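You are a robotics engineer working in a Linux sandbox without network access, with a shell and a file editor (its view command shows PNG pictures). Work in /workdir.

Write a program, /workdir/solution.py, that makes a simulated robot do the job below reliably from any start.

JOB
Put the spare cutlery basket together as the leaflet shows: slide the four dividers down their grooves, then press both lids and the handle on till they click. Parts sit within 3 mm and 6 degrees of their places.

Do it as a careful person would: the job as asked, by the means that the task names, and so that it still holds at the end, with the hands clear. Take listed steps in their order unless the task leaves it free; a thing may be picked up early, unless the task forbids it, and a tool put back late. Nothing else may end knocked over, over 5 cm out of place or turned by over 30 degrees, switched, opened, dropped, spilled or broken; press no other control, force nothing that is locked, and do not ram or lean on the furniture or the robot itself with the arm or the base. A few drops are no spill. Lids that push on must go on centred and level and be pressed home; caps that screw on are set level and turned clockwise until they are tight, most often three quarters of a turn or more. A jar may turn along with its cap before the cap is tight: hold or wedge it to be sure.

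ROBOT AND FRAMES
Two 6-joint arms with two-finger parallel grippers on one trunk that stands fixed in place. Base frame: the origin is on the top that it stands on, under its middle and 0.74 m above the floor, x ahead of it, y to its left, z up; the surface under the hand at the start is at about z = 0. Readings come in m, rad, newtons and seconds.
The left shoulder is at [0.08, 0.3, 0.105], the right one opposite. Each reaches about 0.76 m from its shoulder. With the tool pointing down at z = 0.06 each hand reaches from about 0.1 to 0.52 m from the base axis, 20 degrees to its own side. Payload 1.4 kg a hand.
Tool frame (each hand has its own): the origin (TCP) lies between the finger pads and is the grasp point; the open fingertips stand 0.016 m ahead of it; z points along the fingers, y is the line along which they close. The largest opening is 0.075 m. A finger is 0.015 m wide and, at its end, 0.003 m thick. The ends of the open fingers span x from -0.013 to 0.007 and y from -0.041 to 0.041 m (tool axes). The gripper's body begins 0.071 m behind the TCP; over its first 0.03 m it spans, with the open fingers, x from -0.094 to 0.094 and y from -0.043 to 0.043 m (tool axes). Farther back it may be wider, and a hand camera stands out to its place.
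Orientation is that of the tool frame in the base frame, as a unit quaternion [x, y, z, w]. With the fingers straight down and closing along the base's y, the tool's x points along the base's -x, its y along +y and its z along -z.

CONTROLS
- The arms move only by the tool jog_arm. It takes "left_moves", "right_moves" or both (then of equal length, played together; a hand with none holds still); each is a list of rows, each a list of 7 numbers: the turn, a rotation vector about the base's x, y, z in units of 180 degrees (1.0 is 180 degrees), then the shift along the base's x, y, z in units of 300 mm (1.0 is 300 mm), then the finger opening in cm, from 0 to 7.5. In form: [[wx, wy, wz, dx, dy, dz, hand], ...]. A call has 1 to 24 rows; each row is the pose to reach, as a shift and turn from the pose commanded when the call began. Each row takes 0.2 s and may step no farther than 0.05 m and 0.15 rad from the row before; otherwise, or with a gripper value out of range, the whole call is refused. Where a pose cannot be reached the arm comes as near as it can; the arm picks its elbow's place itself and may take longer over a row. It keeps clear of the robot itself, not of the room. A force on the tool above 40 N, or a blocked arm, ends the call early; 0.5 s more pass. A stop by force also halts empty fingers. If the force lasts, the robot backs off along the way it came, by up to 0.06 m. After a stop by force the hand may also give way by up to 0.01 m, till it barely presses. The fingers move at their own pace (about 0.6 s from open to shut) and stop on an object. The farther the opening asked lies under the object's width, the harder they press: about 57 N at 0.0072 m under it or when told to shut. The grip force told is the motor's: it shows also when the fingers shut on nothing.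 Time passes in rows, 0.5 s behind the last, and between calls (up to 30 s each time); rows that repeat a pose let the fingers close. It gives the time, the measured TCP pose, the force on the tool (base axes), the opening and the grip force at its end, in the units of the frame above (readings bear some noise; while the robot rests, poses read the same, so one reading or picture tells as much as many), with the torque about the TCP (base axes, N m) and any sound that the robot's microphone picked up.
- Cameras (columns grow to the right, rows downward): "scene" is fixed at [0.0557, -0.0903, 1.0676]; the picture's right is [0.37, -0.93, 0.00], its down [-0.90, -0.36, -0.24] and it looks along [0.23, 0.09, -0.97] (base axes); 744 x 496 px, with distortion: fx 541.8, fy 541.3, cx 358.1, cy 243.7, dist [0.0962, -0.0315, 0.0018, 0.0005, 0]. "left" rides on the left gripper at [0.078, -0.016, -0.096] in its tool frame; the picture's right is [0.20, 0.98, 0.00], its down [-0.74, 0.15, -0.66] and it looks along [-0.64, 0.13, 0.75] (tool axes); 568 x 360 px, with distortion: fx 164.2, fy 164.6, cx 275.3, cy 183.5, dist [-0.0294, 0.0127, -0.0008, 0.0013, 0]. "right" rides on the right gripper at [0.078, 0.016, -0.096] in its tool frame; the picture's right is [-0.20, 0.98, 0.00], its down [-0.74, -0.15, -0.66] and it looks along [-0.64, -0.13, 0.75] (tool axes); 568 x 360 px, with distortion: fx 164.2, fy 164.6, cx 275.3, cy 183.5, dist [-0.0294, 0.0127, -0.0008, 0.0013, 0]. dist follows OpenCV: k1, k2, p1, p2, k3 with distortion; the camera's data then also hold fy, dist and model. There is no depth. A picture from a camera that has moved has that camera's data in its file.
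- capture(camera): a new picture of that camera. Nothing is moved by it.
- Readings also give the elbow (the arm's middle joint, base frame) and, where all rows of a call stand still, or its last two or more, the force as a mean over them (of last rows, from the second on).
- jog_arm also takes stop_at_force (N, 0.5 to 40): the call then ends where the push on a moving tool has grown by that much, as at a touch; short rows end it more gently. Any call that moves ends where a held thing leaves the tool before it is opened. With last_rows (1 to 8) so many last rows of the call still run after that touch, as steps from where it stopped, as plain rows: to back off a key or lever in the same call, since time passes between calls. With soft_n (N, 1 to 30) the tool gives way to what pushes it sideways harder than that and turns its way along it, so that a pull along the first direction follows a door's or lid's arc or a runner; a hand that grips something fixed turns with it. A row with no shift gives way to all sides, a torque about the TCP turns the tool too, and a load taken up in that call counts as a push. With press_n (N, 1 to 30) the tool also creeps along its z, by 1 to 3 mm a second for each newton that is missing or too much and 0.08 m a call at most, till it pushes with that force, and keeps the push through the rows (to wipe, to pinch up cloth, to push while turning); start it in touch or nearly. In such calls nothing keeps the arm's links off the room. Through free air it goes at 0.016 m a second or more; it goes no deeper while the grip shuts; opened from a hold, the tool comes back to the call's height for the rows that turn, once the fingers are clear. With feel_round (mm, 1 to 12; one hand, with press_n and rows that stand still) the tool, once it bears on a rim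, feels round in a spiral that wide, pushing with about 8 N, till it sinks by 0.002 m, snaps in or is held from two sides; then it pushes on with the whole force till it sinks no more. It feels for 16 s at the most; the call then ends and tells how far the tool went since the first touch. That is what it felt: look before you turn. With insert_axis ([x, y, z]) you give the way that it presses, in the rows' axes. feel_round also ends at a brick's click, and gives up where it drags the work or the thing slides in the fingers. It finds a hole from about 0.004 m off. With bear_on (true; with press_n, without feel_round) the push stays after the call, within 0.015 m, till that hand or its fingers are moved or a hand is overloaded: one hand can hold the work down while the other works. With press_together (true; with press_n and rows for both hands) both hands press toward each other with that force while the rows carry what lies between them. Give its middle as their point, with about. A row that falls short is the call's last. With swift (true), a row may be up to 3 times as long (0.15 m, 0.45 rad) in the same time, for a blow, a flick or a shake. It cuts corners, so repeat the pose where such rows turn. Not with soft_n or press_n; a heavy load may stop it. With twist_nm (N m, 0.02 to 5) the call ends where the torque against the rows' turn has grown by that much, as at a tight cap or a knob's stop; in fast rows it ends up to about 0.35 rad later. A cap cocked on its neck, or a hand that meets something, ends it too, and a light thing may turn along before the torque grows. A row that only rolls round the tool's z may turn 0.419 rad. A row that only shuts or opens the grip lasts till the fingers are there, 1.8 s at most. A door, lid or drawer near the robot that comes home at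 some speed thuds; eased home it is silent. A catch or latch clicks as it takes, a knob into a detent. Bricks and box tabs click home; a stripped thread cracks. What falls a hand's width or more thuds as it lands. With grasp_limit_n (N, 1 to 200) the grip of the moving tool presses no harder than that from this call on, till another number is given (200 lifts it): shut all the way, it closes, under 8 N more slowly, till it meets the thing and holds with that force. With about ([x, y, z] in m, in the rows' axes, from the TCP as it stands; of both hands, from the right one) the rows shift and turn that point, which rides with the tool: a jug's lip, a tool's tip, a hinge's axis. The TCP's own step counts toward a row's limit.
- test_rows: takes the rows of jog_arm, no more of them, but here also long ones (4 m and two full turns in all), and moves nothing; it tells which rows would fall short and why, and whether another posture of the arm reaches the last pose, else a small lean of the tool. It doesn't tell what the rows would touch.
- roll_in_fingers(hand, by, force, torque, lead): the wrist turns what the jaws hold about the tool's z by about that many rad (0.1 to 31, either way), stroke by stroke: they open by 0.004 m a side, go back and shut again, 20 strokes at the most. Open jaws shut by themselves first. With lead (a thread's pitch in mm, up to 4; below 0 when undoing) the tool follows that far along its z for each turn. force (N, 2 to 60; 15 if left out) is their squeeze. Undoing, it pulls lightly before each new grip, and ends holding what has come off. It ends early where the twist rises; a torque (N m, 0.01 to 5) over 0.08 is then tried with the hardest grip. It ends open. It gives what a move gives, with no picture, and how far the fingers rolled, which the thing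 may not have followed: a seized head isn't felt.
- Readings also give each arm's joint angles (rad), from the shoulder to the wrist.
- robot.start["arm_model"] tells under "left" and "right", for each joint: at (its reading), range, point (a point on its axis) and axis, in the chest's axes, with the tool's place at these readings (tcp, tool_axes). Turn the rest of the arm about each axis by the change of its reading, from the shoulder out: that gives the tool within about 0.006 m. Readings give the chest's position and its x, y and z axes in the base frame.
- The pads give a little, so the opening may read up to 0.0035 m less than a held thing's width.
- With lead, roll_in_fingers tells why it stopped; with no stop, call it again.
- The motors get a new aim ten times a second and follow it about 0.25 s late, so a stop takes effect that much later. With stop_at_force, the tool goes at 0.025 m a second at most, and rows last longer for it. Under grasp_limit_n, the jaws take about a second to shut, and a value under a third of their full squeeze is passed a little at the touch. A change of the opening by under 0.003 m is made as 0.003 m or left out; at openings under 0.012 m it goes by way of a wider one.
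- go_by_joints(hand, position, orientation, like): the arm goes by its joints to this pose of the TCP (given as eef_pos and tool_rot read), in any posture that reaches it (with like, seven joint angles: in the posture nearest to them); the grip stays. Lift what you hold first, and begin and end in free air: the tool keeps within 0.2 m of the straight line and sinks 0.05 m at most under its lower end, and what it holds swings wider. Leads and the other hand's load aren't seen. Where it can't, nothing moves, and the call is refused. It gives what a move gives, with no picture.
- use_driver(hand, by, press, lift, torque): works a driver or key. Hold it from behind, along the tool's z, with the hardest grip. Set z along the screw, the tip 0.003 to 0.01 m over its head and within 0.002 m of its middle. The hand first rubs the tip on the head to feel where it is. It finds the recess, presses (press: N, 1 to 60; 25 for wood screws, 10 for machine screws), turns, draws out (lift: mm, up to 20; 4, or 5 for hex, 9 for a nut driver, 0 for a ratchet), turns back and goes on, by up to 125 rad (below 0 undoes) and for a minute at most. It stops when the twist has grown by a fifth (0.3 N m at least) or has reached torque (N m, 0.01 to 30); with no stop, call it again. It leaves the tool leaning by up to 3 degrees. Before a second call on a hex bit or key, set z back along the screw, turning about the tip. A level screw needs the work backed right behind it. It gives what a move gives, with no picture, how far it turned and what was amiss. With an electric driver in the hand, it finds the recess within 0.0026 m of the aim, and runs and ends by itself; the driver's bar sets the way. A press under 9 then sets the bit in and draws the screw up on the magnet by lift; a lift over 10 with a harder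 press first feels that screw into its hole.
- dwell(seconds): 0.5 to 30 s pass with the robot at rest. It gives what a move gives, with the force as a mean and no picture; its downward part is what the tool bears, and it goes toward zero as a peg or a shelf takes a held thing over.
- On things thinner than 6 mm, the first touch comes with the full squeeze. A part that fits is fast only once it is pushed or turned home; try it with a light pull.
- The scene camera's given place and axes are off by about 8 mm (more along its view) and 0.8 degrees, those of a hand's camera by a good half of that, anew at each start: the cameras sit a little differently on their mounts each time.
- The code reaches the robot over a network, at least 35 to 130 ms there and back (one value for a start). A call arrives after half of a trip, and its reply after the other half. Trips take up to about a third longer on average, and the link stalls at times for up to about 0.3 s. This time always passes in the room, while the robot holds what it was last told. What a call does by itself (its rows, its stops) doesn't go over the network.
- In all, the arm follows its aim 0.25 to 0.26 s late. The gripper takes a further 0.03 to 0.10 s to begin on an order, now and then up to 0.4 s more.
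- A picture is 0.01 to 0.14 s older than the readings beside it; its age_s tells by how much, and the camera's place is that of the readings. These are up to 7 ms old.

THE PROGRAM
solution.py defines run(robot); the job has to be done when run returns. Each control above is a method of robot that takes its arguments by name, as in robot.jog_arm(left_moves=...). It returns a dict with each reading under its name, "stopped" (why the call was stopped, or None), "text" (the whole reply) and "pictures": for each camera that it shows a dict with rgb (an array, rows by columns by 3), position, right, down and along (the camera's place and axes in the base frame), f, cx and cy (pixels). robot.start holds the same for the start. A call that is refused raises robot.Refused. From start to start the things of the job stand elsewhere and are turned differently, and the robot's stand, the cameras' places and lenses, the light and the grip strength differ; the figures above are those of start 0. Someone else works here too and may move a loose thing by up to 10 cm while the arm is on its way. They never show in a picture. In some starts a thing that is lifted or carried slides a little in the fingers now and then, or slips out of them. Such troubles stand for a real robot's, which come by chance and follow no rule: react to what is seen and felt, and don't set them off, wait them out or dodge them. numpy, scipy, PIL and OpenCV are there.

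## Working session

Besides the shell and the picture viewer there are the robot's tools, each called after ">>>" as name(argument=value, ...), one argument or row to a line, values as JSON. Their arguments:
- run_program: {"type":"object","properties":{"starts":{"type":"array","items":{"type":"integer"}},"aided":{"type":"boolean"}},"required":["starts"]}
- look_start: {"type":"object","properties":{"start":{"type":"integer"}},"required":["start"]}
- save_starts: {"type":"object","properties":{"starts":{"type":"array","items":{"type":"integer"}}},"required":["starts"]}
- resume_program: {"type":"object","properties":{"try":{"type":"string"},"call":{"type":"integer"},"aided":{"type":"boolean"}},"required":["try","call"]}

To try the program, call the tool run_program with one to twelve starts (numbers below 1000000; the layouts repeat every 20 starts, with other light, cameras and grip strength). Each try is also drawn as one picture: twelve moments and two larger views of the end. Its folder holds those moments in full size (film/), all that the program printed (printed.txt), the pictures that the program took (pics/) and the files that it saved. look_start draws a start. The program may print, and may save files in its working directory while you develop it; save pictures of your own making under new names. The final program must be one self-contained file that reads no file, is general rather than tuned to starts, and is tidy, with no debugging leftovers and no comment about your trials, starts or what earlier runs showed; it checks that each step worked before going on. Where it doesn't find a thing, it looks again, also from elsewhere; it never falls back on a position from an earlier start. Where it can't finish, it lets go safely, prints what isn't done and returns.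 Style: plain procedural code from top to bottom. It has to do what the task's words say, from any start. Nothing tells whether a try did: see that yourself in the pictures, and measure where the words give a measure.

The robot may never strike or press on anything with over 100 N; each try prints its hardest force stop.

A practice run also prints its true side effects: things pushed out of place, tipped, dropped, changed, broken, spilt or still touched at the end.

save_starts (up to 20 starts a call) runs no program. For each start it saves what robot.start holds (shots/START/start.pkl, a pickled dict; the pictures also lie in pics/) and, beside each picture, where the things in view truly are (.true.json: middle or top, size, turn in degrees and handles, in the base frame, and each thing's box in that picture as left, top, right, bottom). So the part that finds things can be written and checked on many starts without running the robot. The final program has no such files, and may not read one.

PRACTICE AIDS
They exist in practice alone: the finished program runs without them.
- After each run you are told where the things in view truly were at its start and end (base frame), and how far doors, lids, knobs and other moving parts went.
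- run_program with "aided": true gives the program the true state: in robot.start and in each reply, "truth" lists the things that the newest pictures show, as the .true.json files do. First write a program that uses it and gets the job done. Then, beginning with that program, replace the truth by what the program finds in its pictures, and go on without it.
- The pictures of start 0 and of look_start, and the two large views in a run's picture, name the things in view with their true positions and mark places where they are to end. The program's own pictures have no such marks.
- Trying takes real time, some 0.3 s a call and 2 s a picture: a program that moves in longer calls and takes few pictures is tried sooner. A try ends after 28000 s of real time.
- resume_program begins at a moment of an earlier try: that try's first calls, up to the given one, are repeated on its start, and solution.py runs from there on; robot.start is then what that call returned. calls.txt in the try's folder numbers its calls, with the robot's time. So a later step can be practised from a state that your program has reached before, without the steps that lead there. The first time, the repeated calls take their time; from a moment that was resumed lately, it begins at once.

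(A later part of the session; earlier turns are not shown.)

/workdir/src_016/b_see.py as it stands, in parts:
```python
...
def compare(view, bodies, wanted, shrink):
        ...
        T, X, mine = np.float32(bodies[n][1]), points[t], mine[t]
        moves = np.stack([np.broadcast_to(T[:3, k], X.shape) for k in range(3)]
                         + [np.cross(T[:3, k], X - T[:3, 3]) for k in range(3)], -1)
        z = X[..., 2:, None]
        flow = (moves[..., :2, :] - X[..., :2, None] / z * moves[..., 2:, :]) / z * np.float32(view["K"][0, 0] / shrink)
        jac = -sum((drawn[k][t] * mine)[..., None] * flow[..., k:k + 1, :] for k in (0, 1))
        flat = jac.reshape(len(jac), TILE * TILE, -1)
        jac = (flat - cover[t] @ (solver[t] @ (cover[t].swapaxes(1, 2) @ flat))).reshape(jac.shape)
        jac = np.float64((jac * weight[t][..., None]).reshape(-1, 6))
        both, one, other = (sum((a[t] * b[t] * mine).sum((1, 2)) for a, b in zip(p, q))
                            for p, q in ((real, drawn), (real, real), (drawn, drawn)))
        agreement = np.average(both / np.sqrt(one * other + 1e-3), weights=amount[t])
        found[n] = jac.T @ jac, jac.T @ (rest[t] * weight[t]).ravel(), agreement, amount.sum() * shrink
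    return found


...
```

```bash
cd /workdir && grep -h " hold (" runs/014_*/log.txt runs/016_*/log.txt | sed 's/np.float64//g; s/[(),]/ /g; s/\[/ /; s/\]/ /' | awk '{n=NF; k=$1; lean=$(n-2); h=$(n-1); t=$n; if(!(k in mh)||h<mh[k])mh[k]=h; if(!(k in mt)||t<mt[k])mt[k]=t; L[k" "lean]++} END{for(k in mh)print k,mh[k],mt[k]; for(k in L)print k,L[k]}' | sort; grep -h " home " runs/014_*/log.txt runs/016_*/log.txt | awk '{print $4}' | sort -n | head -5;  grep -h " home " runs/014_*/log.txt runs/016_*/log.txt | head -8; sed -n 1,60p runs/016_start104/log.txt | cut -c1-170
```

```text
divider 0.027455613033078752 0.14672492516274072
divider 19 3
divider 22 1
divider 25 60
divider 28 14
divider 31 12
divider 37 6
handle -0.2543180300767802 0.14565837305228135
handle 28 13
handle 31 8
handle 34 3
lid 0.09369084344138234 0.14630837638680272
lid 10 3
lid 13 8
lid 16 35
lid 19 3
0.789415156755516
0.8056713172210539
0.8062881989559358
0.8170574876274879
0.8177983771951334
  divider 1 home 0.8197473172985801 [27.5 35.6  3.9 -0.4 -0.2 -0.1]
  divider 2 home 0.8409525001281679 [-26.7  35.5   3.7  -0.3  -0.4  -0.5]
  divider 3 home 0.8631772591418819 [ 28.  -36.5   4.1  -0.6   0.   -0. ]
  divider 4 home 0.8609904824807171 [-27.5 -37.    4.2  -0.6  -0.2   0.7]
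  divider 1 home 0.8307993739070638 [27.8 35.3  3.3 -0.2  0.1 -0.2]
  divider 2 home 0.8527005654126595 [-27.5  35.3   3.5  -0.3  -0.1   0.5]
  divider 3 home 0.8519103839409486 [ 27.3 -36.5   3.7  -0.2  -0.3   0.4]
  divider 4 home 0.8370778862018609 [-27.3 -36.3   4.2  -0.6  -0.1   0.3]
  l #1 t3 [25.6 296.5 178.7] F [1.1 -0.3 1.3] gap 75.0 
  r #2 t5 [117.4 -297.3 177.6] F [0.2 0.7 0.8] gap 75.0 
  l #3 t8 [19.5 200.2 206.6] F [-0.6 1.5 -2.4] gap 75.0 
  r #4 t12 [20.5 -200.5 208.9] F [2.0 -0.2 0.9] gap 75.0 
   tried 0.83 -> 0.81  look 1 r j [4.5 -0.6 -5.2] s:82 b:82 d4:72 l1:67 l2:83 h:87
  divider 1 hold (0, 0, 75) 0 [25, np.float64(0.09437713147899851), np.float64(0.33019636854007617)]
  r #7 t37 [-0.4 -312.0 181.3] F [1.2 -0.2 1.2] gap 75.0 
  l #8 t40 [50.7 365.6 126.8] F [0.4 -1.2 1.5] gap 66.0 
   tried 0.79 -> 0.77  look 2 l j [-4.4 1.7 0.3] s:77 b:64 d1:90 d2:88 d3:76 d4:78 l2:87 h:87
  l #10 t44 [50.3 364.0 98.6] F [0.8 -0.3 1.6] gap 66.0 
   tried 0.78 -> 0.74  look 3 l j [0.1 0.8 -0.8] s:77 b:62 d1:89 d2:75 d3:70 d4:92 l2:84 h:87
  l #12 t48 [49.6 364.5 75.0] F [0.9 -0.2 0.8] gap 66.0 
   tried 0.76 -> 0.78  look 4 l j [0.8 -0.3 -0.0] s:76 b:73 d1:87 d2:70 d3:85 h:82
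  l #14 t50 [49.2 365.3 74.7] F [0.5 -0.7 0.0] gap 66.0 
  l #15 t52 [49.2 365.1 74.1] F [0.1 0.4 -0.6] gap 48.6 
   tried 0.75 -> 0.76  look 5 l j [0.3 -0.1 -0.3] s:80 b:74 d1:87 d2:75 d3:89 h:80 d1[48.6 364.7 0.6 -2.0 -0.0 0.5] true[0.5 -0.0 -0.6] yaw 0 tilt 2
  l #17 t55 d1[47.7 363.6 29.6 -2.4 0.4 0.5] F [1.3 0.0 -0.7] gap 48.6 
   tried 0.76 0.76 0.50 0.64 -> 0.68  look 6 l j [-0.6 1.3 1.1] s:70 b:60 d1:86 d2:72 d3:82 d4:90 l2:81 h:86 d1[48.4 363.2 28.9 -1.9 -0.2 0.2] true[-1.3 1.5 0.1] yaw 0 ti
  l #19 t62 d1[37.9 199.7 112.5 -1.1 0.1 0.1] F [-0.8 1.2 -0.9] gap 48.6 
   tried 0.79 -> 0.78  look 7 l j [5.0 2.1 0.0] s:80 b:80 d1:89 d3:66 d4:77 l2:90 h:84 d1[38.3 205.2 110.8 -1.2 0.9 0.2] true[-1.9 -1.0 1.2] yaw 0 tilt 0
  l #21 t67 d1[28.1 35.0 113.0 -0.1 0.4 -0.3] F [-0.7 1.7 -2.5] gap 48.6 
   tried 0.68 0.69 0.66 0.59 -> 0.82  look 8 l j [-1.1 -1.3 0.5] s:82 b:67 d1:91 l1:93 l2:93 d1[26.7 35.4 113.4 0.5 -0.6 0.0] true[-0.3 -1.1 -1.4] yaw 0 tilt 2
  l #23 t72 d1[27.7 35.6 98.9 0.7 0.2 0.2] F [1.2 -1.6 1.4] gap 48.6 
   tried 0.74 -> 0.83  look 9 l j [-0.8 -1.2 0.5] s:83 b:78 d1:92 l1:90 l2:91 h:92 d1[25.6 35.0 98.5 1.0 0.2 -0.3] true[0.3 -1.3 -1.5] yaw 0 tilt 2
  l #25 t75 d1[26.1 36.2 92.9 -0.1 -0.1 -0.2] F [1.4 -1.5 1.6] gap 48.6 
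   tried 0.78 -> 0.84  look 10 l j [-0.0 -0.2 0.1] s:84 b:76 d1:92 l1:91 l2:90 h:89 d1[25.5 36.3 92.9 0.1 -0.2 0.1] true[-0.3 -1.2 -0.9] yaw 0 tilt 1
  l #27 t77 d1[27.2 36.6 92.8 -0.0 -0.2 0.3] F [-0.6 -0.1 -0.5] gap 48.6 
   tried 0.78 -> 0.84  look 11 l j [-0.2 -0.2 -0.1] s:85 b:78 d1:93 l1:93 l2:90 h:89 d1[26.4 36.7 92.8 0.1 -0.3 0.1] true[-0.2 -0.7 -0.8] yaw 0 tilt 1
  l #29 t80 d1[28.2 35.9 95.0 -0.4 -0.1 -0.2] F [-1.7 1.6 -2.3] gap 48.6 
   tried 0.77 -> 0.84  look 12 l j [0.6 1.0 -0.4] s:85 b:76 d1:92 l1:90 l2:92 h:90 d1[27.4 36.1 95.2 -0.4 -0.2 -0.3] true[-0.3 -0.3 -1.2] yaw 0 tilt 1
  l #31 t82 d1[27.7 36.3 94.6 -0.3 0.1 -0.2] F [-0.5 1.3 -1.4] gap 48.6 
   tried 0.79 -> 0.85  look 13 l j [0.1 0.3 0.0] s:85 b:76 d1:93 l1:92 l2:92 h:87 d1[26.9 36.5 94.6 -0.0 0.0 -0.1] true[0.0 -0.5 -1.6] yaw 0 tilt 1
  l #33 t85 d1[27.4 35.9 88.4 -0.1 0.3 0.0] F [1.1 -0.4 0.6] gap 48.6 
  l #34 t86 d1[27.6 36.3 82.0 0.4 0.1 -0.0] F [1.7 -0.5 1.2] gap 48.6 
  l #35 t88 d1[27.5 35.9 75.8 0.1 -0.1 0.1] F [2.7 -1.9 1.0] gap 48.6 
  l #36 t89 d1[27.4 35.9 67.9 0.3 0.1 -0.0] F [1.1 -1.0 0.4] gap 48.6 
   tried 0.82 -> 0.84  look 14 l j [-0.1 -0.0 0.6] s:84 b:79 d1:92 l1:90 l2:86 h:77 d1[26.6 35.8 67.3 0.7 0.0 -0.2] true[0.4 -0.3 -0.3] yaw 0 tilt 1
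  l #38 t92 d1[27.8 35.6 53.5 0.1 -0.0 0.1] F [1.5 -2.6 1.4] gap 48.6 
  l #39 t93 d1[27.7 35.8 39.7 -0.1 -0.2 0.2] F [0.4 -2.3 1.8] gap 48.6 
  l #40 t94 [25.9 34.6 112.9] F [-0.3 0.3 -0.6] gap 59.6 
  l #41 t96 [25.8 34.9 144.2] F [-1.0 1.0 -2.1] gap 59.6 
   tried 0.82 -> 0.83  look 15 l j [-0.1 0.0 -0.2] s:83 b:71 d1:84 l1:89 l2:89 h:79
   refit divider 1 divider 1 0.84 -> 0.71/1554 [-0.1 -1.2 4.6 -0.7 -0.4 -0.5]
   refit divider 1 divider 1 0.84 -> 0.83/1484 [0.0 -0.4 -0.8 0.3 -0.1 0.3]
  divider 1 home 0.8384686458610489 [26.9 35.4  4.2 -0.2 -0.4  0.3]
  divider 2 hold (0, 0, 75) 0 [25, np.float64(0.18636647649518223), np.float64(0.38236064639105716)]
  l #43 t105 [49.3 308.4 124.4] F [0.0 -0.4 0.4] gap 65.6 
   tried 0.83 -> 0.81  look 16 l j [-4.7 -0.2 -0.5] s:68 b:83 d2:92 d3:88 d4:76 l2:85 h:80
  l #45 t109 [50.2 308.8 98.5] F [-0.7 0.0 0.0] gap 65.6 
   tried 0.82 -> 0.79  look 17 l j [-0.3 0.2 -0.1] s:67 b:78 d2:90 d3:80 d4:74 l2:89 h:77
  l #47 t112 [50.8 309.4 74.8] F [-0.6 -0.5 0.3] gap 65.6 
   tried 0.82 -> 0.78  look 18 l j [0.7 0.3 -0.0] s:70 b:79 d2:87 d3:76 d4:84 l2:92 h:70
  l #49 t115 [51.1 310.1 74.6] F [1.1 0.4 0.0] gap 65.6 
  l #50 t117 [50.6 309.8 74.1] F [-0.1 -0.1 -0.2] gap 48.6 
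   tried 0.82 -> 0.76  look 19 l j [-0.3 0.2 0.0] s:81 b:78 d2:85 d3:77 d4:87 l2:92 h:71 d2[50.0 308.7 0.7 -1.9 -0.1 0.4] true[-1.0 0.1 -0.7] yaw 0 tilt 0
  l #52 t120 d2[50.0 307.7 30.4 -2.1 0.1 0.4] F [-1.4 0.4 -0.5] gap 48.6 
   tried 0.84 -> 0.76  look 20 l j [0.5 0.6 0.5] s:75 b:76 d2:89 d3:78 d4:82 l2:92 h:75 d2[49.8 309.2 29.3 -1.0 -0.2 0.2] true[-0.7 0.1 -0.3] yaw 0 tilt 0
  l #54 t126 d2[10.7 174.1 110.4 -0.5 0.2 0.1] F [0.0 0.9 -2.0] gap 48.6 
   tried 0.77 0.82 -> 0.78  look 21 l j [2.7 1.1 1.0] s:85 b:74 d2:85 d4:63 l2:84 h:86 d2[10.6 176.9 108.4 0.4 0.4 0.0] true[-1.9 0.4 0.6] yaw 0 tilt 2
  l #56 t132 d2[-30.1 38.9 110.7 0.1 0.5 -0.3] F [-0.5 2.3 -2.2] gap 48.6 
```

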